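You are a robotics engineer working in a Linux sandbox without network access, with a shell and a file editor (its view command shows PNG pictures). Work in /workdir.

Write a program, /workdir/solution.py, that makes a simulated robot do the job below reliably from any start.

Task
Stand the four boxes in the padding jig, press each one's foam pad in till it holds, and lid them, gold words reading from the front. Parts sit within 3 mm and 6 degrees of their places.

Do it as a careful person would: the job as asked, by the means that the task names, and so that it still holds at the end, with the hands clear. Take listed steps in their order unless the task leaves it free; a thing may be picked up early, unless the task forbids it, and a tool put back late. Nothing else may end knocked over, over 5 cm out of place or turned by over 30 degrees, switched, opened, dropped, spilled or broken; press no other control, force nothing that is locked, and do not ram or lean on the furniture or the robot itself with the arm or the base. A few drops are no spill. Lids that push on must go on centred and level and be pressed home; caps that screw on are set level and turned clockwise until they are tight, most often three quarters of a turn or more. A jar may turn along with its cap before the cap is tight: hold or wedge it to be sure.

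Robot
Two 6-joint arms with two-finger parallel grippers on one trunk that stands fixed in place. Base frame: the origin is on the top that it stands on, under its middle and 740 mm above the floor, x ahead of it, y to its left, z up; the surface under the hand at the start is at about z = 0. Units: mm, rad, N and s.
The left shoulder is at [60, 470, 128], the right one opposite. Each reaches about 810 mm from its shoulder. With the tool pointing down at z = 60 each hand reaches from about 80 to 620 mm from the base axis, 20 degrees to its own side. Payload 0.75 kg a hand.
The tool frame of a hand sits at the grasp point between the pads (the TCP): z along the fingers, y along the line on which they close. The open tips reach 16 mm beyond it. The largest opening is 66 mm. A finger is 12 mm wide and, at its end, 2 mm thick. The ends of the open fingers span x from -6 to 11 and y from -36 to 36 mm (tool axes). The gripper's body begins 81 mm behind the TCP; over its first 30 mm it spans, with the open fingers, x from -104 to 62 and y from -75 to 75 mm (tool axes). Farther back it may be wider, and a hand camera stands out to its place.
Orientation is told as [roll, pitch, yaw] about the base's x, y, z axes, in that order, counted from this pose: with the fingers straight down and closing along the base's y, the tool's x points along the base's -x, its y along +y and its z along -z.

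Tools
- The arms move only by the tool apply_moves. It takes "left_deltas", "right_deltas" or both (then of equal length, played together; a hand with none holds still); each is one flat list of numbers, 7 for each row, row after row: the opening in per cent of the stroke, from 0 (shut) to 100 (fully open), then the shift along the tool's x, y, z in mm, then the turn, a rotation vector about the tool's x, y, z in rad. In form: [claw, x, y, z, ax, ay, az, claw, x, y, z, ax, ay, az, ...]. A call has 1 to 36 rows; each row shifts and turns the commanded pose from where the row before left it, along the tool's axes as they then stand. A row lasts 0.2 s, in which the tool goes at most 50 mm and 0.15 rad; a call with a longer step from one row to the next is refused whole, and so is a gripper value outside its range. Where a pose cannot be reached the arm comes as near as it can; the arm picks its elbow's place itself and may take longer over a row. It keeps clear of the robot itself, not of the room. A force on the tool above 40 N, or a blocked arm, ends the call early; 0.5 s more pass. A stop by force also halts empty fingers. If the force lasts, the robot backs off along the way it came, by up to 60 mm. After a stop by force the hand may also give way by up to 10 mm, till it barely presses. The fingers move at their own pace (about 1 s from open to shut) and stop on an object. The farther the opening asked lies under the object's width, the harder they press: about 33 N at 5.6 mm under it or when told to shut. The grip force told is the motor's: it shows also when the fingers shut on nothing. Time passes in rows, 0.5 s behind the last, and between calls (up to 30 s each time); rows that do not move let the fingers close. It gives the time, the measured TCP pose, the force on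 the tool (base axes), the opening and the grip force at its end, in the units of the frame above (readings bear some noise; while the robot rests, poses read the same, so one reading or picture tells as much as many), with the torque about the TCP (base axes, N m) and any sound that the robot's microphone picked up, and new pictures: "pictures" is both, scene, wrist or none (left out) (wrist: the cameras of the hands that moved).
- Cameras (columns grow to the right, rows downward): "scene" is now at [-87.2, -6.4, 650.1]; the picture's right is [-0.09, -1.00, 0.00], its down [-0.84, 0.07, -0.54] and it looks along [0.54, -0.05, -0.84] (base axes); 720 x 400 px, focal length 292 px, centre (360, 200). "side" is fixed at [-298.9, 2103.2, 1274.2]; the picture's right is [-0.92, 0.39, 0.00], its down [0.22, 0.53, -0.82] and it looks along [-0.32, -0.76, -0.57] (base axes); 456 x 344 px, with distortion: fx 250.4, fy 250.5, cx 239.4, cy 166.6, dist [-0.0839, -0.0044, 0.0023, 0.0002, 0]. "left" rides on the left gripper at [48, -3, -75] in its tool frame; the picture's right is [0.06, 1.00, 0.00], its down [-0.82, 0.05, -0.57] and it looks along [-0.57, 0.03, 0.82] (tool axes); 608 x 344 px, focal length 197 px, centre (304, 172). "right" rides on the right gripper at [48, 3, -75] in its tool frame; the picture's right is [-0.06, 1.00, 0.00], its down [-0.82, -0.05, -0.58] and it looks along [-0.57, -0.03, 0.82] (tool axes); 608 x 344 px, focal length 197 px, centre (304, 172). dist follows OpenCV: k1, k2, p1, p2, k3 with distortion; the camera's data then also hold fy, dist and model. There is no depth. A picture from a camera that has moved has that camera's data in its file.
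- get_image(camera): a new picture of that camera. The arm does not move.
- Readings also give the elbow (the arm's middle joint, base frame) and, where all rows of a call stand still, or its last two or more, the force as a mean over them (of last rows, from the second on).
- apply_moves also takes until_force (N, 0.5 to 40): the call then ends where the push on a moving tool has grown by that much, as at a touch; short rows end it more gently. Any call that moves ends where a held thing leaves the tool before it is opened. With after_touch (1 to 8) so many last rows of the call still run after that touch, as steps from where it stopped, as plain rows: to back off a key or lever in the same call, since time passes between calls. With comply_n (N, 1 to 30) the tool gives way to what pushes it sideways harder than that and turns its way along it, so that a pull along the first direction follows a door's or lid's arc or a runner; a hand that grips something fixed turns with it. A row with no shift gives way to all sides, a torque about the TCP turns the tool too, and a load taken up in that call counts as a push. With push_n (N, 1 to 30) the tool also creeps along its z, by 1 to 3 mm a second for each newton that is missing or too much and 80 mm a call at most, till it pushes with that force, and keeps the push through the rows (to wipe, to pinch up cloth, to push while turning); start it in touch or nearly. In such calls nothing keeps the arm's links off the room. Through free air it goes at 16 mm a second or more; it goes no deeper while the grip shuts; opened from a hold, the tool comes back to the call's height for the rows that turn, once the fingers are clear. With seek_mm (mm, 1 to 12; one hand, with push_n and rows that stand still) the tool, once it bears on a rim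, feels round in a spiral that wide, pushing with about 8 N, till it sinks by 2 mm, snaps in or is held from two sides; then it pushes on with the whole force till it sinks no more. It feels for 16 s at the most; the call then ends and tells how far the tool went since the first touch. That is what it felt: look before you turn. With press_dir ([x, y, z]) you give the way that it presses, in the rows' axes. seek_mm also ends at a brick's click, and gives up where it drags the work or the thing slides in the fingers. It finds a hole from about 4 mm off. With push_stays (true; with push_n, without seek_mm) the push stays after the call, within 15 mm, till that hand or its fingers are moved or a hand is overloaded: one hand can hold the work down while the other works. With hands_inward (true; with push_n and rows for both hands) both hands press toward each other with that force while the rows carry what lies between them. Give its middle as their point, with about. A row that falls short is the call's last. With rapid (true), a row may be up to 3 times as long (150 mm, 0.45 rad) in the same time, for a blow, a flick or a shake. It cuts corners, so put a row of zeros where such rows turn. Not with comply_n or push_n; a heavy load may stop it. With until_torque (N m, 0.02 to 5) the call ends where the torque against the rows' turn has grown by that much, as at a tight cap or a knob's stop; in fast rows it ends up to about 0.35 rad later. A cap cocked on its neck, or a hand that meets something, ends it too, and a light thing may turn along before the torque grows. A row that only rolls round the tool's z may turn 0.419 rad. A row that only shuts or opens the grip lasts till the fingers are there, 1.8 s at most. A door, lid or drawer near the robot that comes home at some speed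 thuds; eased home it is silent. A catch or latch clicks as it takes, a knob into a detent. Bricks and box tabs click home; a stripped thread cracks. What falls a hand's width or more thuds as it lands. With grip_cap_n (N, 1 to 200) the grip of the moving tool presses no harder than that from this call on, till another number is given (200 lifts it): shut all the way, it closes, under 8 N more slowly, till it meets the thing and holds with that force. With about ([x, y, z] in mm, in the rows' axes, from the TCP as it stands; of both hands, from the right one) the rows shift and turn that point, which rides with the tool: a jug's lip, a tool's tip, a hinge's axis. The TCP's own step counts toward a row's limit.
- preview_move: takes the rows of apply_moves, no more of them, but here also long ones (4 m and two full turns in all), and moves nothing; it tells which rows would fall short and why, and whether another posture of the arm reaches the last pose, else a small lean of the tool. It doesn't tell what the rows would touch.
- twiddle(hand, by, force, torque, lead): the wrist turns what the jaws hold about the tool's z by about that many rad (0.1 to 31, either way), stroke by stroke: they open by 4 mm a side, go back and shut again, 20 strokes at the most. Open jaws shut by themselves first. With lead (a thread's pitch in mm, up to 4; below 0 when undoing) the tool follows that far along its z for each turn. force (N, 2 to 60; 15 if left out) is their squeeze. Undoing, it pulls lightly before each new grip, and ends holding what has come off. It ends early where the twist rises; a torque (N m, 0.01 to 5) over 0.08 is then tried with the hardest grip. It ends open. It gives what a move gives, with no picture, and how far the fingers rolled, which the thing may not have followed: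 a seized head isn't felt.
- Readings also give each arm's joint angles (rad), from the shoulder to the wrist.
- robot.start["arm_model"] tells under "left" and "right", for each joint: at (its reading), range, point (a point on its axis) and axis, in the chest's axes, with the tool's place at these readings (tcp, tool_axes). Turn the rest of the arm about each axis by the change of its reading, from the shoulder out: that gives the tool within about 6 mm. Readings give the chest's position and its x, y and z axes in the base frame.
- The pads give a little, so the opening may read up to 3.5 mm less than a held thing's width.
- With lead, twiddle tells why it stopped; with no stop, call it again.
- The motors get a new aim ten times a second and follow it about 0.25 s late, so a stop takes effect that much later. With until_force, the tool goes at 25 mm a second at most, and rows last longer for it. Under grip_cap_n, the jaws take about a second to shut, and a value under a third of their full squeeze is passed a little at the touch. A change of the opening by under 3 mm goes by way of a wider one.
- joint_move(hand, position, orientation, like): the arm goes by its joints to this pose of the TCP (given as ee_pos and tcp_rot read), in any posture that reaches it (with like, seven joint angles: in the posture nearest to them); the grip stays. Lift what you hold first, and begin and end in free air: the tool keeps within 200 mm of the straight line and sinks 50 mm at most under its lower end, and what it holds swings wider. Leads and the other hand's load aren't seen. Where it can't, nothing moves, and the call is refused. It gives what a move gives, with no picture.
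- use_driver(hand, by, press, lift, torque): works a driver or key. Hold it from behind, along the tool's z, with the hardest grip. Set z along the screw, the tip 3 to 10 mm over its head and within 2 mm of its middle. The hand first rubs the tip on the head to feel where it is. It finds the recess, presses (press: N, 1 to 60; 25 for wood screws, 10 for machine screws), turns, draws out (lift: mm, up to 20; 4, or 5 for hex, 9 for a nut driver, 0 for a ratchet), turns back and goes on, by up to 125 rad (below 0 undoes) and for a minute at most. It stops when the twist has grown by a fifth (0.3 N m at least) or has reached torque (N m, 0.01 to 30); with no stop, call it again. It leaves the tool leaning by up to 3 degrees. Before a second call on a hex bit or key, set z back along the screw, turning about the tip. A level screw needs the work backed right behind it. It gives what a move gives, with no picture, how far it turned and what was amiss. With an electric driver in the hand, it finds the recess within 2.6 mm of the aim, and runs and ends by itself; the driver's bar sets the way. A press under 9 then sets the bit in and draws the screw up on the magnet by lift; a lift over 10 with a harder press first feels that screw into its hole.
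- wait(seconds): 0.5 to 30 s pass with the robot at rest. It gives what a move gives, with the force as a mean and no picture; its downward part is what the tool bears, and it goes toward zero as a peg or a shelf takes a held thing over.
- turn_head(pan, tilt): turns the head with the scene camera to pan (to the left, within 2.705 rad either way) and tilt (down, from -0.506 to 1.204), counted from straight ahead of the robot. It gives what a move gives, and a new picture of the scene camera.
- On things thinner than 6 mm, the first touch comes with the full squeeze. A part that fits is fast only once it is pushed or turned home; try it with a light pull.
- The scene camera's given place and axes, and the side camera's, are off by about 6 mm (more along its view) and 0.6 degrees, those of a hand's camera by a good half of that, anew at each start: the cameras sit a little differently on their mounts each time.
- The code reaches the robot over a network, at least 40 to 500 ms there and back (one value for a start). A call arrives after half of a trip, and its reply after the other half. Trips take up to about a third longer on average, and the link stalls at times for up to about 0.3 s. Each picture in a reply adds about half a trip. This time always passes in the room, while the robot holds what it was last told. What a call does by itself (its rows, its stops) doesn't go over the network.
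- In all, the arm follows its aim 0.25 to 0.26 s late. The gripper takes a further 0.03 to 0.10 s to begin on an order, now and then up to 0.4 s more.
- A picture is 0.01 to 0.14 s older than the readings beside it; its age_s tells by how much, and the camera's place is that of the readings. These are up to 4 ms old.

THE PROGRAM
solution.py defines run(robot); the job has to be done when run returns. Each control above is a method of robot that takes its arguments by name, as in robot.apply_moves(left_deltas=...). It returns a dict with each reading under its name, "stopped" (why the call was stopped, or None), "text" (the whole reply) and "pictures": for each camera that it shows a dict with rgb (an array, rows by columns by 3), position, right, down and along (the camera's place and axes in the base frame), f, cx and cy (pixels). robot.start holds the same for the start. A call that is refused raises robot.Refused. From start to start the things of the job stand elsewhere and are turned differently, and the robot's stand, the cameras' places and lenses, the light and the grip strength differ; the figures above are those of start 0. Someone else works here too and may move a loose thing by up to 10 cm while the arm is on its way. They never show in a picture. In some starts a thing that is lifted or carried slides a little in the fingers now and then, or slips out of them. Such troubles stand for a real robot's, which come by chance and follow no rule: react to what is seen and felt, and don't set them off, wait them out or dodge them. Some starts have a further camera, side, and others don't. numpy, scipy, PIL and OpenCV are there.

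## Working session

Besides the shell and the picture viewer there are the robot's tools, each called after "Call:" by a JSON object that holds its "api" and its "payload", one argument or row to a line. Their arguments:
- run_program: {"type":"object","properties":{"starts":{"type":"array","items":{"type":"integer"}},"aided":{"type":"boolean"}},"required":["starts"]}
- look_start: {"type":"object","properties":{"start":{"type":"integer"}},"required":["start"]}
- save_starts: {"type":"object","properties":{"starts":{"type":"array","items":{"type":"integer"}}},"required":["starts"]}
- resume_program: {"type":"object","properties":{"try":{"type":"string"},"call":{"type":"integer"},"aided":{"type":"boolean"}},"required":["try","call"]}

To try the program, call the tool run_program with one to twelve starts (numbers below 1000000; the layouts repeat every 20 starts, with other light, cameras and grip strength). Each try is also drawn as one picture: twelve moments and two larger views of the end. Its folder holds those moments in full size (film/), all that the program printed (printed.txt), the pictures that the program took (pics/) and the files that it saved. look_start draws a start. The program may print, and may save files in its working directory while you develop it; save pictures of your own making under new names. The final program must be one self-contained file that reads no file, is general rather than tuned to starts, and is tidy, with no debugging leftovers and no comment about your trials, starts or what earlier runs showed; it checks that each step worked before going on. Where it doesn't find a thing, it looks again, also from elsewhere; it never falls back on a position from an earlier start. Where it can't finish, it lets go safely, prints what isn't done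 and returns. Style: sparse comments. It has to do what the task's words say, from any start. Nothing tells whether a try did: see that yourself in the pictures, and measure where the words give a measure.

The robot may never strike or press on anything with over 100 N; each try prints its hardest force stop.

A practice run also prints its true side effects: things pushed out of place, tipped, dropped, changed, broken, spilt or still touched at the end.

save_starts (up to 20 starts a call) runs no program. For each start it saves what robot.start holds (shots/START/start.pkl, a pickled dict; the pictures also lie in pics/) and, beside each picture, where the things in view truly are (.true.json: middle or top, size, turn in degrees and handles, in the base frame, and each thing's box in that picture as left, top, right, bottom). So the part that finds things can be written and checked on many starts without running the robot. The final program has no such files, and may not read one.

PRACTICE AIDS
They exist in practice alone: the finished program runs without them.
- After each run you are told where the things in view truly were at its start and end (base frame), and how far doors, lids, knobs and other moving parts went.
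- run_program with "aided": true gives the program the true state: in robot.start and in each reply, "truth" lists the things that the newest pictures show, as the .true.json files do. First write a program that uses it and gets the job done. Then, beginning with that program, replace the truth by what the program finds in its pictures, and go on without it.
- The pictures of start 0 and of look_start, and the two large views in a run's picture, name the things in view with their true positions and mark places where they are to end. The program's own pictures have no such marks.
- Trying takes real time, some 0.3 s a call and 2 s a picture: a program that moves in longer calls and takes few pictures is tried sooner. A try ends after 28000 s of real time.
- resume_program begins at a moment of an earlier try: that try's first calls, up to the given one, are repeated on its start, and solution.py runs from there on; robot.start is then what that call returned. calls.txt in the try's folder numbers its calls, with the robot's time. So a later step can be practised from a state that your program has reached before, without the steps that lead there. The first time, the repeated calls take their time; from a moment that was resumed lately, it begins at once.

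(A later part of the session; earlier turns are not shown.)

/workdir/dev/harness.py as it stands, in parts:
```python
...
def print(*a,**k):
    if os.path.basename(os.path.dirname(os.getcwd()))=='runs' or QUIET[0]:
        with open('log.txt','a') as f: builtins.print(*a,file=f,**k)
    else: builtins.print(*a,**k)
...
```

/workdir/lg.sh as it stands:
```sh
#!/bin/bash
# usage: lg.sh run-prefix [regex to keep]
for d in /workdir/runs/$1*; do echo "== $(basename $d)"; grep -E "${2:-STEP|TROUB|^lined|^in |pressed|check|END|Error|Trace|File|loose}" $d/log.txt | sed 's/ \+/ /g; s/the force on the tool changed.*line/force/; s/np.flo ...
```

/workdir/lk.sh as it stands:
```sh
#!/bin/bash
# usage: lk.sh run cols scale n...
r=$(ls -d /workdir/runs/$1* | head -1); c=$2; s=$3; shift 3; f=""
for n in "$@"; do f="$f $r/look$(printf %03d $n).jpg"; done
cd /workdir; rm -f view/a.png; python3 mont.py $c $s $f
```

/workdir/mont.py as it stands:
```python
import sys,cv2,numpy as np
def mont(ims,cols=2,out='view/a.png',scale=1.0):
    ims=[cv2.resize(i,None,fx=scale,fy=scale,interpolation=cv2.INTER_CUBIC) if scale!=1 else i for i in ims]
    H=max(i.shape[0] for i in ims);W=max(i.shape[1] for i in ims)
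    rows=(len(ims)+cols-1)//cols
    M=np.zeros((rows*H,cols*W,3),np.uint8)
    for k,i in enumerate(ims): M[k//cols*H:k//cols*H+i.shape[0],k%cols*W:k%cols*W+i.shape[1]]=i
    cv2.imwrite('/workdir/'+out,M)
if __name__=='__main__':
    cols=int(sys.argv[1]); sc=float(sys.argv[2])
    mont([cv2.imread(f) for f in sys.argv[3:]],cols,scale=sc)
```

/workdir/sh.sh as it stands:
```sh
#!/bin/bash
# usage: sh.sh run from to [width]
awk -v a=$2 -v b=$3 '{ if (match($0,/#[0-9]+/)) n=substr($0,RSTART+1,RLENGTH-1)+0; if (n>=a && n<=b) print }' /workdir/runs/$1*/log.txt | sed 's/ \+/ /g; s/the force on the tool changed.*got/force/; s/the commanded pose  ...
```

```bash
cd /workdir && for f in runs/03[01]*/log.txt; do grep -B3 -H "slipped" $f | sed 's/ \+/ /g; s/runs.//; s/.log.txt//' | sed -E 's/([0-9]\.[0-9][0-9])[0-9]+/\1/g' | cut -c1-260 | grep -v " lift "; done
```

```text
030_start48- look#156 l at [224.44 185.75 48.67] d [-0.2 -0.24 -0.03] [-0.05 0.04 0.13] | jig:0.33/36 rpad*:0.89/71 rbox:0.98/46 | grip [ 3.24 0.21 18.29] [ 0.03 -0.44 -0.03]
030_start48- #157 left {} pos [240.9, 181.1, 94.4] F [0.7, -1.4, -0.4] w 28.3 0.0 STOP stopped in row 9 (left hand): the held thing left the tool; the commanded pose is now the measured one 
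030_start48:Trouble: the ring pad slipped out of the fingers.
031_start38- look#195 l at [282.04 83.69 79.59] d [ 0.08 -0.02 0.13] [ 0.08 0.01 -0.13] | jig:1.00/100 epad*:0.94/59 rbox:0.84/28 ebox:0.98/96 ebox:0.81/21 epad:1.00/45 | grip [ 2.49 0.34 15.75] [0. 0.53 0.06]
031_start38- #197 left {} pos [312.0, 85.6, 70.1] F [-0.4, 0.7, -0.7] w 26.6 0.1 STOP stopped in row 9 (left hand): the held thing left the tool; the commanded pose is now the measured one 
031_start38:Trouble: the earring pad slipped out of the fingers.
--
031_start38- look#304 l at [298.29 220.58 47.61] d [-0.14 -0.1 -0.46] [0.06 0.06 0.01] | jig:1.00/36 epad*:1.00/73 ebox:1.00/26 | grip [ 0.71 0.37 17.31] [-0.01 -0.04 0.26]
031_start38- #305 left {} pos [290.4, 201.2, 87.0] F [2.7, -1.3, 0.8] w 27.4 0.1 STOP stopped in row 9 (left hand): the held thing left the tool; the commanded pose is now the measured one 
031_start38:Trouble: the earring pad slipped out of the fingers.
031_start40- look#73 l at [353.59 182.07 48.82] d [-0.17 0.17 -0.71] [-0.03 0.03 0.02] | jig:0.53/106 ebox*:0.96/97 rpad:0.97/37 epad:1.00/32 | grip [ 2.9 0.26 15.91] [ 0.03 -1.07 -0.07]
031_start40- #74 left {} pos [375.4, 1.6, 88.8] F [-1.4, 2.2, -1.0] w 13.3 0.1 STOP stopped in row 15 (left hand): the held thing left the tool; the commanded pose is now the measured one 
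031_start40:Trouble: the earring box slipped out of the fingers.
031_start42- look#48 l at [183.26 115.92 68.52] d [-0.49 -0.24 0.06] [-0.05 0.17 0.07] | jig:0.74/38 ebox:0.95/40 rbox*:1.00/63 | grip [10.35 0.07 19.74] [ 0.02 -28.27 0.05]
031_start42- #49 left {} pos [147.1, 115.5, 62.3] F [-0.1, -0.6, -0.1] w 24.1 0.1 STOP stopped in row 36 (left hand): the held thing left the tool; the commanded pose is now the measured one 
031_start42:Trouble: the ring box slipped out of the fingers.
031_start44- look#73 l at [331.24 82.42 48.05] d [-0.04 -0.26 -0.6 ] [-0.05 -0.03 -0.05] | jig:0.25/36 ebox*:0.99/98 rpad:1.00/42 epad:1.00/47 | grip [ 2.43 0.1 16.43] [ 0. -0.45 0.05]
031_start44- #74 left {} pos [316.6, 60.6, 87.8] F [-1.9, 1.7, 0.4] w 11.2 0.1 STOP stopped in row 9 (left hand): the held thing left the tool; the commanded pose is now the measured one 
031_start44:Trouble: the earring box slipped out of the fingers.
031_start47- look#41 l at [181.48 258.92 56.35] d [0.11 0.08 0.03] [ 0.03 -0.03 -0. ] | ebox:1.00/17 rpad:1.00/28 rbox*:0.96/76 | grip [16.19 0.12 16.67] [ 0.01 -27.4 -0.02]
031_start47- #42 left {} pos [212.6, 244.2, 66.7] F [-1.1, 0.9, -0.7] w 24.5 0.1 STOP stopped in row 30 (left hand): the held thing left the tool; the commanded pose is now the measured one 
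031_start47:Trouble: the ring box slipped out of the fingers.
--
031_start47- look#66 l at [375.08 58.84 52.48] d [0.54 0.4 0.2 ] [-0.08 -0.03 0.05] | jig:0.91/15 ebox*:0.59/105 epad:0.83/53 rpad:1.00/33 rbox:0.76/27 | grip [ 3.77 -0.48 21.52] [ 0. -0.33 -0.18]
031_start47- #67 left {} pos [152.6, 19.4, 57.1] F [-0.4, 0.9, -0.5] w 29.0 0.0 STOP stopped in row 36 (left hand): the held thing left the tool; the commanded pose is now the measured one 
031_start47:Trouble: the earring box slipped out of the fingers.
031_start49- look#118 l at [208.45 244.56 54.5 ] d [ 0.12 -0.05 0.1 ] [ 0.01 -0.02 0.07] | jig:0.59/94 ebox*:0.96/99 epad:0.15/27 rpad:1.00/30 rbox:0.50/63 | grip [ 1.32 -0.05 17.49] [-0.01 -0.34 -0.06]
031_start49- look#119 l at [361.71 69.37 63.36] d [-0.08 -2.48 -1.07] [-0.29 -0.13 0.14] | jig:1.00/123 epad:0.99/26 ebox*:0.83/84 epad:0.83/24 rpad:1.00/9 rbox:1.00/10 rbox:0.92/71 ebox:0.63/70 | grip [ 1.25 -0.13 17.54] [-0.01 -0.13 -0.06]
031_start49- #120 left {} pos [366.7, 89.8, 56.4] F [0.5, 0.0, -1.3] w 18.3 0.1 STOP stopped in row 9 (left hand): the held thing left the tool; the commanded pose is now the measured one 
031_start49:Trouble: the earring box slipped out of the fingers.
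```

```bash
cd /workdir && for f in runs/03[01]*/log.txt; do grep -B3 -A2 -H "held up" $f | sed 's/ \+/ /g; s/runs.//; s/.log.txt//' | sed -E 's/([0-9]\.[0-9][0-9])[0-9]+/\1/g' | cut -c1-420 | grep -v " lift "; done
```

```text
031_start39- look#111 l at [105.2 -64.06 76.48] d [-1.61 2.65 1.8 ] [-0.07 0.86 -0.08] | jig:1.00/100 epad:0.88/9 rlid:1.00/53 rpad:1.00/72 rlid:1.00/71 rbox:1.00/46
031_start39-marks ring pad 0.80
031_start39- #112 left {} pos [270.1, -71.0, 99.9] F [-1.0, 1.8, 0.7] w 59.1 0.1 {'left hand out of reach, approached as far as the arm can': 'row 8 (row 8: the arm is stretched; short by 6.0 mm and 0.0 rad)'}
031_start39:Trouble: the left arm was held up.
031_start39- #113 left {'grip_cap_n': 200} pos [269.5, -71.8, 100.0] F [0.1, 1.0, 0.3] w 66.0 0.1 
031_start39- #114 left {} pos [269.0, -71.1, 93.9] F [0.3, -0.1, -2.7] w 66.0 0.0 {'left hand out of reach, approached as far as the arm can': 'row 3 (row 3: the arm is stretched; short by 8.0 mm and 0.0 rad)'}
031_start45- look#235 l at [135.58 -65.1 73.79] d [-1.74 -0.82 -0.37] [0.32 0.85 0.06] | jig:0.99/17 rlid:0.98/84
031_start45-marks ring lid 0.83
031_start45- #236 left {} pos [258.1, -66.4, 96.3] F [-2.0, 2.0, 0.6] w 66.0 0.0 {'left hand out of reach, approached as far as the arm can': 'row 7 (row 7: the arm is stretched; short by 24.0 mm and 0.0 rad)'}
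031_start45:Trouble: the left arm was held up.
031_start45- #237 left {'grip_cap_n': 200} pos [258.0, -66.4, 96.3] F [-2.0, 1.4, 0.0] w 66.0 0.1 
031_start45- #238 left {} pos [257.1, -64.8, 105.0] F [-0.1, 1.0, 0.3] w 66.0 0.1 {'left hand out of reach, approached as far as the arm can': 'row 3 (row 3: the arm is stretched; short by 9.0 mm and 0.0 rad)'}
--
031_start45- look#245 l at [142.41 -62.43 73.62] d [-1.04 0.51 -0.05] [-0.64 -1.23 -0.14] | jig:0.98/19 rlid:0.96/84
031_start45-marks ring lid 0.82
031_start45- #246 left {} pos [262.3, -65.8, 101.0] F [-0.5, 1.6, 0.5] w 66.0 0.0 {'left hand out of reach, approached as far as the arm can': 'row 6 (row 6: the arm is stretched; short by 16.0 mm and 0.0 rad)'}
031_start45:Trouble: the left arm was held up.
031_start45- #247 left {'grip_cap_n': 200} pos [262.3, -65.8, 101.0] F [-0.2, 0.5, 1.0] w 66.0 0.1 
031_start45- #248 left {} pos [262.1, -65.2, 101.8] F [-0.3, 0.3, 0.1] w 66.0 0.0 {'left hand out of reach, approached as far as the arm can': 'row 3 (row 3: the arm is stretched; short by 9.0 mm and 0.0 rad)'}
031_start49-pressed earring lid 7.33 
031_start49- #355 right {} pos [364.1, 79.7, 92.0] F [-0.1, -2.6, -0.5] w 0.8 0.1 {'right hand out of reach, approached as far as the arm can': 'row 4 (row 4: the arm is stretched; short by 19.0 mm and 0.07 rad)'}
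031_start49:Trouble: the right arm was held up.
031_start49- #356 right {'grip_cap_n': 200} pos [364.2, 79.5, 92.1] F [-1.3, -1.7, 0.9] w 0.8 0.0 
031_start49- #357 right {} pos [363.4, 78.1, 87.1] F [0.7, 0.5, -1.5] w 0.8 0.0 {'right hand out of reach, approached as far as the arm can': 'row 3 (row 3: the arm is stretched; short by 12.0 mm and 0.0 rad)'}
```

```bash
cd /workdir && ./lg.sh 031_start40 'STEP|Trouble|^in |^lined|END|Error|stray' 150 | sed -n 8,70p; ./lg.sh 031_start38 'STEP|Trouble|^in |^lined|END|Error|stray' 150 | sed -n 14,70p
```

```text
STEP (('earring', 45, 39.5), 'box') call 66
Trouble: the earring box slipped out of the fingers.
 stray#86 took 3.6 TRUTH [([361.0, 37.0, 30.0], -89.0, 0)]
stray earring box [355.9 29.56 27.92] [-0.02 0.02 1. ] 2625.40 0.94
STEP (('earring', 45, 39.5), 'box') call 86
lined earring box [-0.76 0.4 1.06 0. -0.01 0. ]
in earring box [ 0.09 0.01 0.42 0.01 -0.01 0. ] depth 7.13
STEP (('earring', -45, 39.5), 'box') call 113
lined earring box [ 0.09 0.11 0.79 -0.01 -0.01 0. ]
in earring box [ 0.07 0. -1.1 -0.01 -0. 0. ] depth 8.71
STEP (('ring', 45, -52.3), 'pad') call 143
lined ring pad [ 0.31 -0.14 1.46 -0. 0.02 0. ]
in ring pad [ 0.56 -0.74 29.17 -0.01 0.02 0. ] depth 2.31
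lined ring pad [-0.05 -0.07 0.83 -0. 0.01 -0. ]
in ring pad [ 0.43 -1.18 29.48 -0.01 0.01 -0. ] depth 2.22
lined ring pad [ 0.38 -0.64 -0.46 0. 0.01 -0.01]
in ring pad [ 1.3 -2.95 30.89 -0.01 0.01 -0. ] depth 0.72
lined ring pad [-2.01 -0.1 2.3 -0. -0. -0.01]
in ring pad [-1.7 -1.39 31.49 -0.01 0.02 -0. ] depth -0.13
lined ring pad [-1.14 -0.27 1.48 -0.01 -0. -0. ]
in ring pad [-0.65 -0.5 29.65 -0.01 -0. -0.01] depth 2.09
lined ring pad [-0.14 -0.59 -0.45 -0. 0. -0.01]
in ring pad [-0.31 -3.42 31.73 -0.01 -0.01 -0.01] depth -0.12
Trouble: the ring pad would not go in.
STEP (('ring', 45, -52.3), 'pad') call 208
lined ring pad [ 0.55 -0.23 -1.84 0. -0. 0. ]
in ring pad [ 0.95 -1.27 24.84 0. 0.01 0. ] depth 6.89
STEP (('ring', -45, -52.3), 'pad') call 234
lined ring pad [ 0.49 0.15 1.27 -0. 0.01 -0. ]
in ring pad [ 0.38 0.13 26.16 0. 0.01 -0.01] depth 5.62
STEP (('earring', 45, 39.5), 'pad') call 255
Trouble: could not take up the earring pad.
STEP (('earring', 45, 39.5), 'pad') call 353
lined earring pad [-0. 0.06 -1.38 0. -0. -0.01]
in earring pad [-0.53 -0.41 20.86 0. -0. -0. ] depth 5.03
STEP (('earring', -45, 39.5), 'pad') call 374
lined earring pad [-0.52 0.59 -1.56 0.01 -0.01 0. ]
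in earring pad [-0.59 0.23 20.36 0.01 -0. 0. ] depth 5.45
STEP (('ring', 45, -52.3), 'lid') call 397
lined ring lid [-0.72 -0.13 -2.55 -0. 0. 0. ]
in ring lid [-0.76 -0.27 2.49 -0. 0. -0. ] depth 15.42
STEP (('ring', -45, -52.3), 'lid') call 420
lined ring lid [-0.11 0.12 1.39 -0. -0. -0. ]
in ring lid [-0.47 -0.61 0.13 -0. -0. 0. ] depth 17.75
STEP (('earring', 45, 39.5), 'lid') call 444
lined earring lid [ 0.51 0.36 0.84 0. -0.01 -0. ]
in earring lid [ 0.18 0.3 0.19 0. 0. -0. ] depth 13.75
STEP (('earring', -45, 39.5), 'lid') call 464
lined earring lid [ 0.19 0.36 -1.67 0. -0. 0. ]
in earring lid [ 0.39 -0.61 1.74 0. -0. -0. ] depth 12.16
END 12 call 507
STEP (('ring', 45, -52.3), 'pad') call 103
lined ring pad [ 0.64 0.73 -0.64 0. 0.01 -0.01]
in ring pad [ 0.03 0.56 22.09 0. 0.02 -0.01] depth 9.40
STEP (('ring', -45, -52.3), 'pad') call 126
lined ring pad [ 0.29 0.57 -0.61 0. 0. 0. ]
in ring pad [-0.36 0.2 26.44 0. 0.01 0. ] depth 5.22
STEP (('earring', 45, 39.5), 'pad') call 152
lined earring pad [ 0.09 -0.61 -1.56 -0. -0. 0. ]
in earring pad [ 0.51 -0.17 20.6 -0. 0. -0. ] depth 5.22
STEP (('earring', -45, 39.5), 'pad') call 174
lined earring pad [ 0.46 0.68 0.32 -0. 0. -0. ]
in earring pad [ 0.48 -0.37 23.95 -0. -0.01 -0. ] depth 1.59
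Trouble: the earring pad slipped out of the fingers.
 stray#209 took 1.9 TRUTH [([325.0, 85.0, 34.0], -90.0, 26)]
stray earring pad [327.03 85.92 35.39] [0.49 0.4 0.78] 2885.62 0.48
STEP (('earring', -45, 39.5), 'pad') call 209
Trouble: no earring pad was found.
 stray#222 took 2.3 TRUTH [([325.0, 85.0, 34.0], -90.0, 26)]
stray earring pad [328.26 86. 37.19] [-0.14 0.39 0.91] 2799.76 0.77
STEP (('earring', -45, 39.5), 'pad') call 222
lined earring pad [ 0.47 -0.41 -0.73 0. 0.01 0. ]
in earring pad [ 0.52 -1.24 25.44 -0. 0.02 0.01] depth -0.15
lined earring pad [ 0.09 -0.05 -0.65 0. -0. -0. ]
in earring pad [ 0.6 -0.98 25.68 -0. 0.02 -0. ] depth -0.42
lined earring pad [ 0.43 0.06 -0.21 -0. 0. 0. ]
in earring pad [ 1.43 -0.4 24.95 -0. 0. 0. ] depth 0.95
lined earring pad [ 0.3 0.81 -0.86 0. 0. -0. ]
in earring pad [-1.09 0.31 24.51 0. -0.01 -0. ] depth 1.01
lined earring pad [-0.03 -0.05 -1.07 0. 0. -0. ]
in earring pad [-0.08 -0.06 24.9 0. -0. -0. ] depth 1.01
lined earring pad [-0.77 0.48 -0.62 -0. 0. 0. ]
in earring pad [-0.58 -1.01 24.98 -0.01 0. 0. ] depth 0.80
Trouble: the earring pad would not go in.
STEP (('earring', -45, 39.5), 'pad') call 297
Trouble: the earring pad slipped out of the fingers.
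STEP (('earring', -45, 39.5), 'pad') call 310
lined earring pad [-0.26 -0.67 0.1 0. -0. 0. ]
in earring pad [-0.3 -1.2 23.35 0. 0.02 -0. ] depth 1.97
lined earring pad [ 0.69 -0.06 0.11 0. 0.02 -0. ]
in earring pad [ 0.21 0.22 21.26 0. 0.03 0. ] depth 3.59
STEP (('ring', 45, -52.3), 'lid') call 341
lined ring lid [-0.06 0.41 -0.81 0. 0.01 0. ]
in ring lid [-0.12 0.46 1.88 -0. 0.01 -0.01] depth 15.71
STEP (('ring', -45, -52.3), 'lid') call 371
lined ring lid [-0.08 -0.37 -1.42 -0.01 -0. -0. ]
in ring lid [ 0.03 0.29 3.43 -0. -0. -0.01] depth 14.46
STEP (('earring', 45, 39.5), 'lid') call 398
lined earring lid [ 0.11 -0.56 -1.26 -0. -0. -0. ]
in earring lid [-0.13 -0.4 1.75 -0. 0. -0.01] depth 12.06
STEP (('earring', -45, 39.5), 'lid') call 417
lined earring lid [-0.12 0.05 0.55 -0. -0. -0. ]
in earring lid [-1.03 -0.36 -0.36 0. 0. -0.01] depth 14.18
END 12 call 446
```

```bash
cd /workdir && ./sh.sh 031_start40 148 172 230 | grep -v "^ lift"; echo; ./sh.sh 031_start38 240 262 230 | grep -v "^ lift"
```

```text
 #148 left {'grip_cap_n': 8} pos [130.9, -26.4, 17.1] F [0.7, 0.4, 2.9] w 44.5 7.1 
 look#149 l at [122.24 -31.35 41.02] d [-0.48 0.3 0. ] [0.15 0.03 0.04] | jig:0.99/73 rlid:1.00/12 rpad*:1.00/63 rbox:0.92/43 ebox:0.95/28 | grip [ 0.58 0.12 15.18] [ 0.02 -1.26 -0.07]
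 look#150 l at [298.69 -9.71 83.16] d [ 2.8 2.02 -2.24] [ 0.02 -0.33 -0.2 ] | jig:1.00/73 elid:1.00/36 epad:1.00/33 rpad*:0.94/65 rbox:1.00/66 rbox:0.91/115 ebox:0.92/38 ebox:0.76/11 | grip [ 0.61 0.11 14.84] [ 0.01 -0.04 -0.07]
 look#154 l at [264.22 -13.17 72.61] d [0.24 0.24 0.11] [-0.09 0.33 0.09] | jig:1.00/65 rpad*:0.87/67 rbox:0.95/30 rbox:0.89/63 ebox:0.95/77 | grip [ 0.83 0.11 14.64] [ 0.01 0.6 -0.07]
lined ring pad [ 0.31 -0.14 1.46 -0. 0.02 0. ]
 #155 left {'until_force': 7} pos [269.6, -7.8, 57.8] F [0.5, 1.3, 2.6] w 44.5 6.6 
 look#155 l at [264.64 -13.7 63.76] d [-0.22 -0.46 0.46] [-0.15 -0.03 0. ] | jig:1.00/64 rpad*:0.85/46 rbox:0.90/33 rbox:0.79/61 ebox:0.94/85 | grip [ 0.83 0.14 14.59] [ 0.01 0.58 -0.06]
in ring pad [ 0.56 -0.74 29.17 -0.01 0.02 0. ] depth 2.31
 look#157 l at [292.24 -13.31 83.07] d [-0.08 0.58 -0.15] [ 0.18 -0.2 -0.09] | jig:1.00/75 elid:1.00/31 epad:1.00/28 rpad*:0.93/66 rbox:0.98/59 rbox:0.97/115 ebox:0.88/38 | grip [ 0.63 0.1 14.75] [ 0.01 0.44 -0.09]
 look#159 l at [262.55 -12.89 71.43] d [-0.3 0.17 -0.27] [-0.1 0.35 -0.02] | jig:1.00/63 rpad*:0.84/69 rbox:0.84/62 ebox:0.98/77 | grip [ 2. 0.03 14.1 ] [-0. -0.39 0.04]
 look#161 l at [265.7 -12.31 69.16] d [ 0.35 0.01 -0.69] [0.1 0.07 0.17] | jig:1.00/63 rpad*:0.62/63 rbox:0.95/31 rbox:0.85/62 ebox:0.90/80 ebox:0.85/9 | grip [ 1. 0.1 14.49] [ 0.01 0.09 -0.05]
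 look#163 l at [263.68 -12.92 71.96] d [-0.11 0.05 -0.18] [-0.02 0.07 -0.09] | jig:1.00/64 rpad*:0.88/64 rbox:0.94/31 rbox:0.86/63 ebox:0.92/77 | grip [ 0.87 0.11 14.63] [ 0.01 0.27 -0.05]
lined ring pad [-0.05 -0.07 0.83 -0. 0.01 -0. ]
 #164 left {'until_force': 7} pos [269.2, -8.4, 58.5] F [0.8, 1.3, 5.3] w 44.5 6.9 
 look#164 l at [264.03 -13.9 64.11] d [-0.28 -0.03 0.05] [ 0.05 -0. 0.01] | jig:1.00/64 rpad*:0.96/46 rbox:0.88/33 rbox:0.85/61 ebox:0.88/84 | grip [ 0.79 0.13 14.63] [ 0.01 0.43 -0.05]
in ring pad [ 0.43 -1.18 29.48 -0.01 0.01 -0. ] depth 2.22
 look#166 l at [293.61 -11.94 86.37] d [0.1 0.3 0.01] [ 0. -0.23 0.08] | jig:1.00/74 elid:1.00/34 epad:1.00/31 rpad*:0.96/65 rbox:1.00/61 rbox:0.97/114 ebox:0.93/36 | grip [ 0.63 0.1 14.75] [ 0.01 0.39 -0.09]
 look#168 l at [264.57 -13.36 70.73] d [ 0.06 -0.26 -0.39] [ 0.05 0.24 -0.07] | jig:1.00/64 rpad*:0.68/64 rbox:0.94/32 rbox:0.84/62 ebox:0.95/78 | grip [ 0.79 0.13 14.68] [ 0.01 0.51 -0.06]
lined ring pad [ 0.38 -0.64 -0.46 0. 0.01 -0.01]
 #169 left {'until_force': 7} pos [269.9, -10.2, 59.8] F [0.1, -1.8, 6.2] w 44.6 6.8 
 look#169 l at [264.81 -15.69 65.34] d [-0.17 0.1 0.02] [ 0.02 -0.03 -0.03] | jig:1.00/66 rpad*:0.71/56 rbox:0.81/34 rbox:0.87/63 ebox:0.93/82 | grip [ 0.86 0.21 14.45] [ 0.02 0.75 -0.06]
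in ring pad [ 1.3 -2.95 30.89 -0.01 0.01 -0. ] depth 0.72
 look#171 l at [292.26 -12.68 84.32] d [ 0.04 0.15 -0.27] [ 0.07 -0.15 0.08] | jig:1.00/77 elid:1.00/35 epad:1.00/30 rpad*:0.93/68 rbox:1.00/60 rbox:0.97/115 ebox:0.91/37 | grip [ 0.66 0.13 14.43] [ 0.03 0.96 -0.11]

 #240 left {'grip_cap_n': 8} pos [286.3, 218.7, 22.5] F [-0.2, 1.2, 1.5] w 44.4 8.4 
 look#241 l at [287.68 219.77 46.59] d [ 0.07 -0.06 -0.26] [ 0.08 -0.05 -0.14] | jig:0.52/37 epad*:0.84/87 rbox:0.46/13 ebox:0.86/26 | grip [-2.93 0.11 16.63] [ 0.01 2.82 -0.2 ]
 look#243 l at [282.68 80.83 76.71] d [-4.71 -2.99 -1.02] [-0.19 -4.12 -0.48] | jig:0.87/99 epad*:0.63/68 rbox:0.34/39 ebox:0.76/87 ebox:1.00/28 rpad:0.03/16 epad:0.66/45 | grip [-2.86 -0.03 16.56] [ 0. 3.24 -0.16]
 look#248 l at [318.94 84.28 65.32] d [-0.42 -0.28 -0.74] [0.04 0.05 0.04] | jig:0.55/58 epad*:0.66/63 rbox:0.06/14 rbox:0.22/67 ebox:0.45/67 rpad:0.09/19 epad:0.70/23 | grip [-2.87 0.04 16.73] [ 0.01 3.26 -0.17]
lined earring pad [ 0.47 -0.41 -0.73 0. 0.01 0. ]
 #249 left {'until_force': 7} pos [325.3, 83.1, 59.6] F [1.4, -1.1, 4.4] w 44.4 7.9 STOP row 4 (left hand): force 
 look#249 l at [319.2 83.58 60.12] d [-0.22 -0.08 0. ] [0. 0.04 0. ] | jig:0.56/57 epad*:0.97/54 rbox:0.06/16 rbox:0.23/72 ebox:0.43/65 rpad:0.08/19 epad:0.68/22 | grip [-3.08 0.14 15.9 ] [ 0. 2.42 -0.22]
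in earring pad [ 0.52 -1.24 25.44 -0. 0.02 0.01] depth -0.15
 look#252 l at [288.07 84.86 78.7 ] d [-0.01 -0.11 0.04] [-0.11 -0.04 0.01] | jig:0.85/99 epad*:0.89/66 rbox:0.13/26 ebox:0.72/89 ebox:0.85/27 epad:0.55/54 | grip [-3.12 0.29 16.16] [ 0.01 2.47 -0.29]
 look#257 l at [317.38 85.93 65.16] d [-0.56 0.08 -0.16] [ 0.08 0.1 -0.08] | jig:0.21/153 epad*:0.90/64 rbox:0.00/13 rbox:0.23/67 ebox:0.44/66 ebox:0.00/28 rpad:0.11/20 epad:0.70/23 | grip [-3.11 0.3 16.16] [ 0.01 2.47 -0.32]
 look#259 l at [318.52 85.91 64.92] d [ 0.15 -0.01 -0.25] [ 0.04 0.01 -0.02] | jig:0.21/152 epad*:0.88/64 rbox:0.03/14 rbox:0.22/68 ebox:0.43/67 rpad:0.08/20 epad:0.70/23 | grip [-3.12 0.33 16.22] [ 0.01 2.47 -0.32]
lined earring pad [ 0.09 -0.05 -0.65 0. -0. -0. ]
 #260 left {'until_force': 7} pos [325.4, 84.5, 59.1] F [-0.7, 1.7, 1.4] w 44.4 7.8 STOP row 4 (left hand): force 
 look#260 l at [318.99 84.97 59.93] d [-0.12 0.18 0.11] [ 0. 0.08 -0.02] | jig:0.20/152 epad*:0.94/62 rbox:0.06/15 rbox:0.24/73 ebox:0.41/64 rpad:0.08/19 epad:0.64/22 | grip [-3.16 0.25 15.39] [ 0.01 1.28 -0.2 ]
in earring pad [ 0.6 -0.98 25.68 -0. 0.02 -0. ] depth -0.42
```

```bash
cd /workdir && ./sh.sh 031_start38 222 243 230 | grep -v "^ lift"; ./lk.sh 031_start38 2 0.8 241 243 248 257
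```

```text
 look#222 l at [341.29 124.41 149.29] d [ 1.56 0.19 -0.13] [ 0.25 0.1 -0. ] | jig:0.94/118 rbox:0.77/37 rbox:0.91/33 ebox:0.93/59 ebox:0.66/86 epad:0.95/22
 stray#222 took 2.3 TRUTH [([325.0, 85.0, 34.0], -90.0, 26)]
stray earring pad [328.26 86. 37.19] [-0.14 0.39 0.91] 2799.76 0.77
 loose earring lid[ 383. -325. 8.] ring lid[ 135. -329. 10.] earring lid[ 349. -211. 8.] ring lid[ 198. -218. 10.] earring pad[328. 86. 37.]~
saved k222 at call 222
STEP (('earring', -45, 39.5), 'pad') call 222
 look#223 l at [334.66 71.86 123.37] d [-0.32 -0.96 -0.31] [-0.19 -0.03 -0.28] | jig:1.00/80 elid:1.00/19 epad:0.73/82 rbox:0.85/36 rbox:0.89/63 ebox:0.91/49 ebox:0.74/50 rpad:0.95/12
 look#225 l at [333.02 81.02 90.48] d [-0.5 0.11 -0.38] [ 0.04 -0.02 -0.05] | jig:0.87/178 epad:0.66/98 rbox:0.90/36 rbox:0.79/74 ebox:0.89/45 ebox:0.75/54 rpad:0.34/21 epad:1.00/11
 #226 left {'until_force': 12} pos [326.9, 82.4, 61.7] F [-0.5, 0.0, 1.7] w 58.8 0.1 
 #227 left {'grip_cap_n': 8} pos [327.5, 82.9, 59.9] F [0.6, 0.4, 1.2] w 44.4 8.7 
 look#228 l at [333.37 81.55 83.44] d [-0.06 0.03 -0.62] [ 0.02 -0.12 -0.06] | jig:0.84/167 epad*:0.80/89 rbox:0.82/22 rbox:0.82/76 ebox:0.91/46 ebox:0.51/24 rpad:0.51/21 epad:1.00/12 | grip [-7.19 0.32 25.53] [-0.02 15.49 0.03]
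 look#229 l at [300.09 221.01 50.48] d [-4.95 1.15 2.62] [ 0.44 1.85 -1.73] | jig:0.73/41 epad*:0.61/84 ebox:0.83/28 | grip [-7.26 0.31 26.21] [-0.01 16.56 0.02]
 #230 left {'until_force': 7} pos [301.5, 217.4, 30.1] F [-0.2, 0.6, 5.9] w 44.8 9.0 
 #231 left {'grip_cap_n': 5} pos [300.5, 217.8, 26.7] F [0.0, -0.5, 0.8] w 65.9 0.3 
 look#233 l at [282.43 221.51 74.74] d [-0.52 -0.5 1.47] [-0.23 0.21 -0.04] | jig:0.04/52 epad:1.00/86 ebox:0.10/10 ebox:0.01/74
marks earring pad 0.83
 look#234 l at [288.89 221.31 77.08] d [1.48 1.03 1.45] [-1.54 1.97 3.34] | jig:0.45/38 epad:0.83/85 rbox:0.81/36 ebox:0.91/11 ebox:0.67/44
 look#236 l at [285.83 219.4 39.38] d [-1.34 -1.02 -1.21] [-0.08 0.31 -0.45] | jig:0.47/32 epad:0.78/97 rbox:0.45/11 ebox:0.12/17
 look#238 l at [288.74 221.61 41.8 ] d [-0.2 -0.19 -0.28] [-0.02 0.11 -0.28] | jig:0.52/33 epad:0.84/95 rbox:1.00/10 ebox:0.50/18
 #239 left {'until_force': 12} pos [287.5, 218.0, 24.7] F [0.4, 0.8, 1.2] w 59.9 0.1 
 #240 left {'grip_cap_n': 8} pos [286.3, 218.7, 22.5] F [-0.2, 1.2, 1.5] w 44.4 8.4 
 look#241 l at [287.68 219.77 46.59] d [ 0.07 -0.06 -0.26] [ 0.08 -0.05 -0.14] | jig:0.52/37 epad*:0.84/87 rbox:0.46/13 ebox:0.86/26 | grip [-2.93 0.11 16.63] [ 0.01 2.82 -0.2 ]
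 look#243 l at [282.68 80.83 76.71] d [-4.71 -2.99 -1.02] [-0.19 -4.12 -0.48] | jig:0.87/99 epad*:0.63/68 rbox:0.34/39 ebox:0.76/87 ebox:1.00/28 rpad:0.03/16 epad:0.66/45 | grip [-2.86 -0.03 16.56] [ 0. 3.24 -0.16]
```

View /workdir/view/a.png

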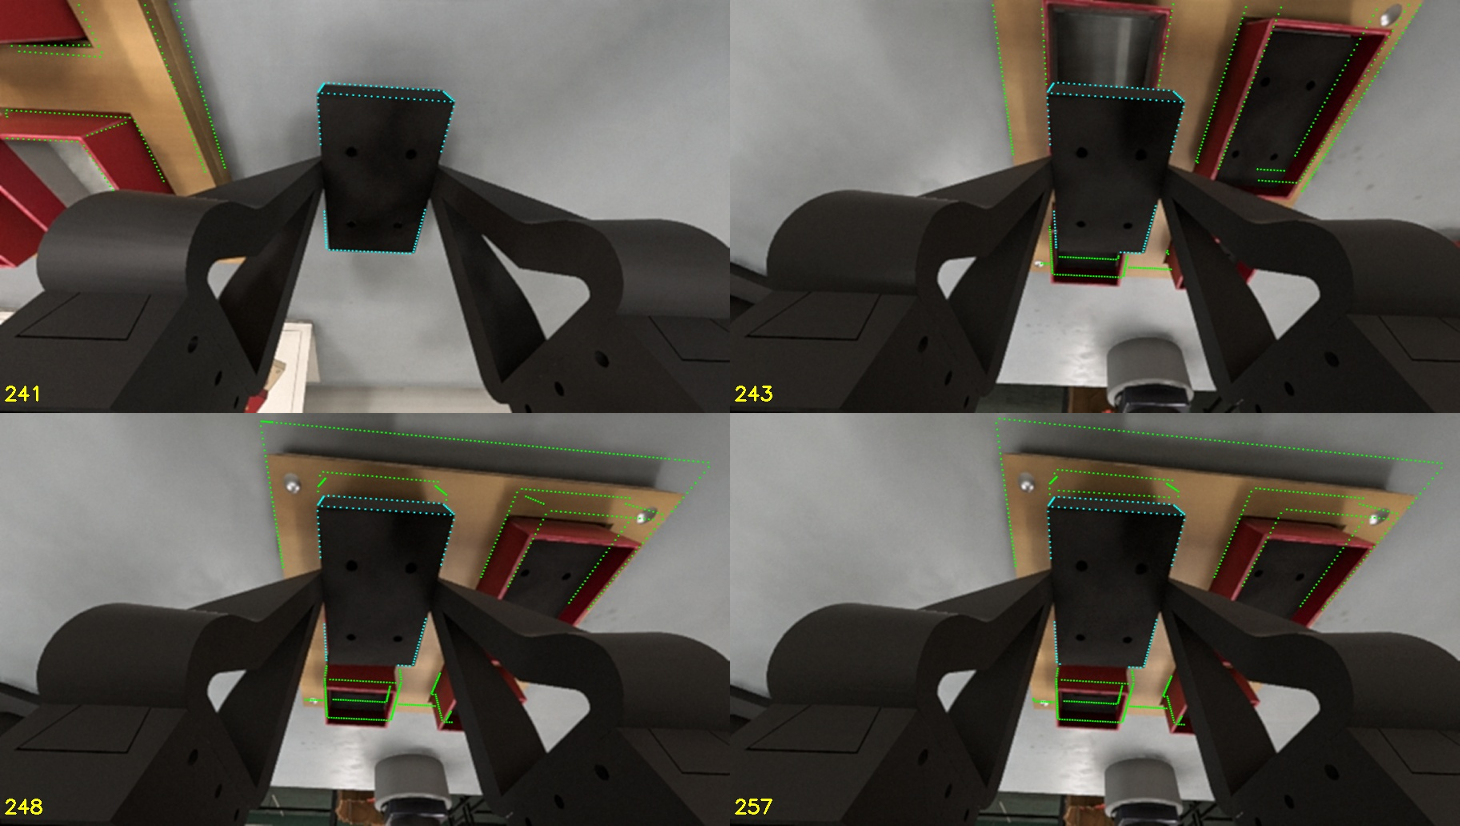

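```bash
cd /workdir && python3 - <<'EOF'
import re,glob,numpy as np
rows=[]
for d in sorted(glob.glob('runs/03[01]*')):
    for l in open(d+'/log.txt'):
        m=re.match(r'\s*look#(\d+).*jig:([\d.]+)/(\d+)',l)
        if m: rows.append((d[-11:],int(m[1]),float(m[2]),int(m[3]),'UNSURE' in l))
f=np.array([r[2] for r in rows]); s=np.array([r[3] for r in rows])
for a,b in((8,25),(25,50),(50,80),(80,999)):
    k=(s>=a)&(s<b); print(a,b,k.sum(),np.histogram(f[k],[0,.2,.4,.5,.6,.7,.8,.9,1.01])[0])
import itertools
for d,g in itertools.groupby([r for r in rows if r[3]>=40 and r[2]<.7],lambda r:r[0]):
    print(d,' '.join(f'{r[1]}:{r[2]}/{r[3]}{"U"*r[4]}' for r in g))
EOF
```

```text
8 25 101 [ 6  6  2  3  4  7  6 67]
25 50 354 [  9  13  11  15  15  18  35 238]
50 80 504 [  3   3  14  19  23  33  55 354]
80 999 1124 [  2  23  18  35  44  72 139 791]
030_start31 99:0.31/83 100:0.49/104 102:0.52/59 106:0.65/161 131:0.55/163 133:0.61/118 134:0.63/95 137:0.62/193 205:0.66/136 225:0.61/44 230:0.49/146 231:0.52/134 239:0.68/181 249:0.68/136 325:0.3/53
030_start33 148:0.53/54 151:0.62/59 153:0.49/163 156:0.62/116 157:0.55/108 217:0.58/192 218:0.48/160 226:0.62/214 243:0.65/124 271:0.69/54
030_start34 62:0.53/178 73:0.65/130 75:0.5/112 78:0.62/101 109:0.58/53 120:0.51/146 124:0.48/136 125:0.51/110 128:0.6/212 131:0.19/80 132:0.63/84 134:0.51/89 137:0.59/74 228:0.59/102 232:0.66/94 237:0.64/88 252:0.6/72 254:0.65/68 259:0.0/56 262:0.62/104 265:0.61/97 282:0.65/85
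030_start35 50:0.67/91 52:0.56/84 55:0.56/66 77:0.41/75 80:0.34/81 83:0.57/63 103:0.68/54 114:0.54/160 119:0.55/133 120:0.54/106 123:0.64/212 174:0.49/110 176:0.4/94 179:0.43/81 212:0.56/136 214:0.6/132 215:0.6/126 253:0.67/42
030_start36 81:0.25/178 83:0.32/127 86:0.29/112 101:0.53/181 103:0.52/139 104:0.44/110 107:0.47/182 135:0.47/158 137:0.5/159 138:0.42/145 141:0.48/204 202:0.64/153 225:0.49/158 226:0.48/156 234:0.6/206 295:0.55/125 296:0.52/89
030_start48 42:0.44/55 44:0.45/50 71:0.52/166 76:0.63/111 77:0.28/103 80:0.29/98 81:0.29/86 84:0.67/147 101:0.0/42 111:0.52/152 112:0.51/124 115:0.48/206 151:0.42/47 190:0.27/148 193:0.29/131 196:0.26/115 199:0.5/162 200:0.5/161 221:0.59/157 223:0.61/157 224:0.6/141 236:0.68/55 295:0.54/136 301:0.55/134 302:0.56/94 310:0.69/186
031_start37 77:0.65/97 114:0.68/89 133:0.61/63 185:0.62/71 188:0.51/61 241:0.68/51 246:0.67/52 258:0.68/57 259:0.67/53 310:0.44/40
031_start38 41:0.45/65 43:0.45/68 46:0.45/64 52:0.48/49 181:0.68/53 233:0.04/52 248:0.55/58 249:0.56/57 257:0.21/153 259:0.21/152 260:0.2/152 265:0.19/151 266:0.2/149 270:0.21/153 271:0.21/152 276:0.22/154 277:0.21/152 281:0.21/153 282:0.21/151 373:0.63/89
031_start39 144:0.69/54 212:0.6/102
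031_start40 68:0.56/163 70:0.46/121 73:0.53/106 109:0.65/121 212:0.25/40 215:0.29/42 311:0.66/47 401:0.62/49
031_start42 75:0.43/57 99:0.54/79
031_start43 85:0.56/67 87:0.14/50 109:0.69/183 110:0.68/155 173:0.39/113 174:0.35/44 199:0.37/45 221:0.57/65 224:0.63/61
031_start44 68:0.6/79 70:0.46/61 81:0.6/85 83:0.46/61 86:0.18/40 128:0.52/82 130:0.55/63 133:0.57/40 134:0.39/164 136:0.49/122 137:0.69/83 147:0.67/43 194:0.59/68 196:0.52/67 199:0.32/53 246:0.55/75 268:0.62/71 271:0.47/46
031_start45 46:0.67/41 161:0.53/40 178:0.64/165 183:0.59/68
031_start46 48:0.69/54 77:0.65/74 79:0.48/60
031_start47 35:0.64/95 103:0.65/99 144:0.66/75 147:0.67/62 167:0.51/52 233:0.48/48
031_start49 72:0.38/45 75:0.29/46 118:0.59/94 131:0.58/110 204:0.61/52 205:0.69/65 207:0.49/61 210:0.36/51 313:0.58/187
031_start55 51:0.49/55 54:0.46/64 57:0.42/55 129:0.52/55 132:0.49/47 134:0.5/47 363:0.66/99 369:0.65/85
```

```bash
cd /workdir && python3 mont.py 2 0.8 runs/030_start36/look081.jpg runs/030_start48/look190.jpg runs/030_start34/look124.jpg runs/030_start31/look230.jpg runs/030_start36/look141.jpg runs/031_start43/look173.jpg; for a in "030_start36 81" "030_start48 190" "030_start34 124" "030_start31 230" "030_start36 141" "031_start43 173"; do set -- $a; grep "look#$2 " runs/$1/log.txt | sed 's/ \+/ /g' | cut -c1-200; done
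```

```text
 look#81 l at [353.02 97.54 87.79] d [ 0.42 2.47 -0.18] [ 0.03 -0.01 -0.2 ] | jig:0.25/178 ebox:0.85/140 ebox:0.90/42 epad:0.88/95 epad:1.00/13 rbox:0.80/23
 look#190 r at [375.3 -96.3 64.41] d [-1.28 -2.9 -2.12] [-0.42 -0.58 0.14] | jig:0.27/148 epad:0.77/113 elid:1.00/55 rlid:1.00/52 rbox:0.83/53 ebox:0.66/26 ebox:0.70/22 rpad:0.85/14
 look#124 l at [357.75 -18.48 52.28] d [-0.32 0.29 -0.44] [0.02 0.02 0.06] | jig:0.48/136 ebox*:0.94/114 rbox:0.93/11 rbox:0.94/80 ebox:0.66/77 | grip [-0.28 0.14 17.64] [ 0.01 -0.31 -0.18]
 look#230 l at [312.14 88.08 66.94] d [0.07 0.12 0.09] [ 0.05 -0.01 0.03] | jig:0.49/146 epad*:0.88/78 rbox:1.00/9 rbox:0.79/71 ebox:0.90/79 rpad:0.28/21 epad:0.84/25 | grip [ 1.09 0.21 18.19] [-0. 0.
 look#141 l at [350.81 -1.92 83.96] d [0.5 0.46 0.17] [-0.22 -0.05 0.06] | jig:0.48/204 epad:1.00/83 epad:0.60/51 rbox:0.77/28 rbox:0.67/73 ebox:0.80/80 ebox:0.74/121
 look#173 l at [269.36 140.56 73.56] d [-2.05 1.05 0.36] [ 0.75 -0.43 -0.01] | jig:0.39/113 rpad:1.00/72 epad:1.00/96 rbox:0.79/44 rbox:0.84/48 ebox:0.72/69 rpad:0.00/10
```

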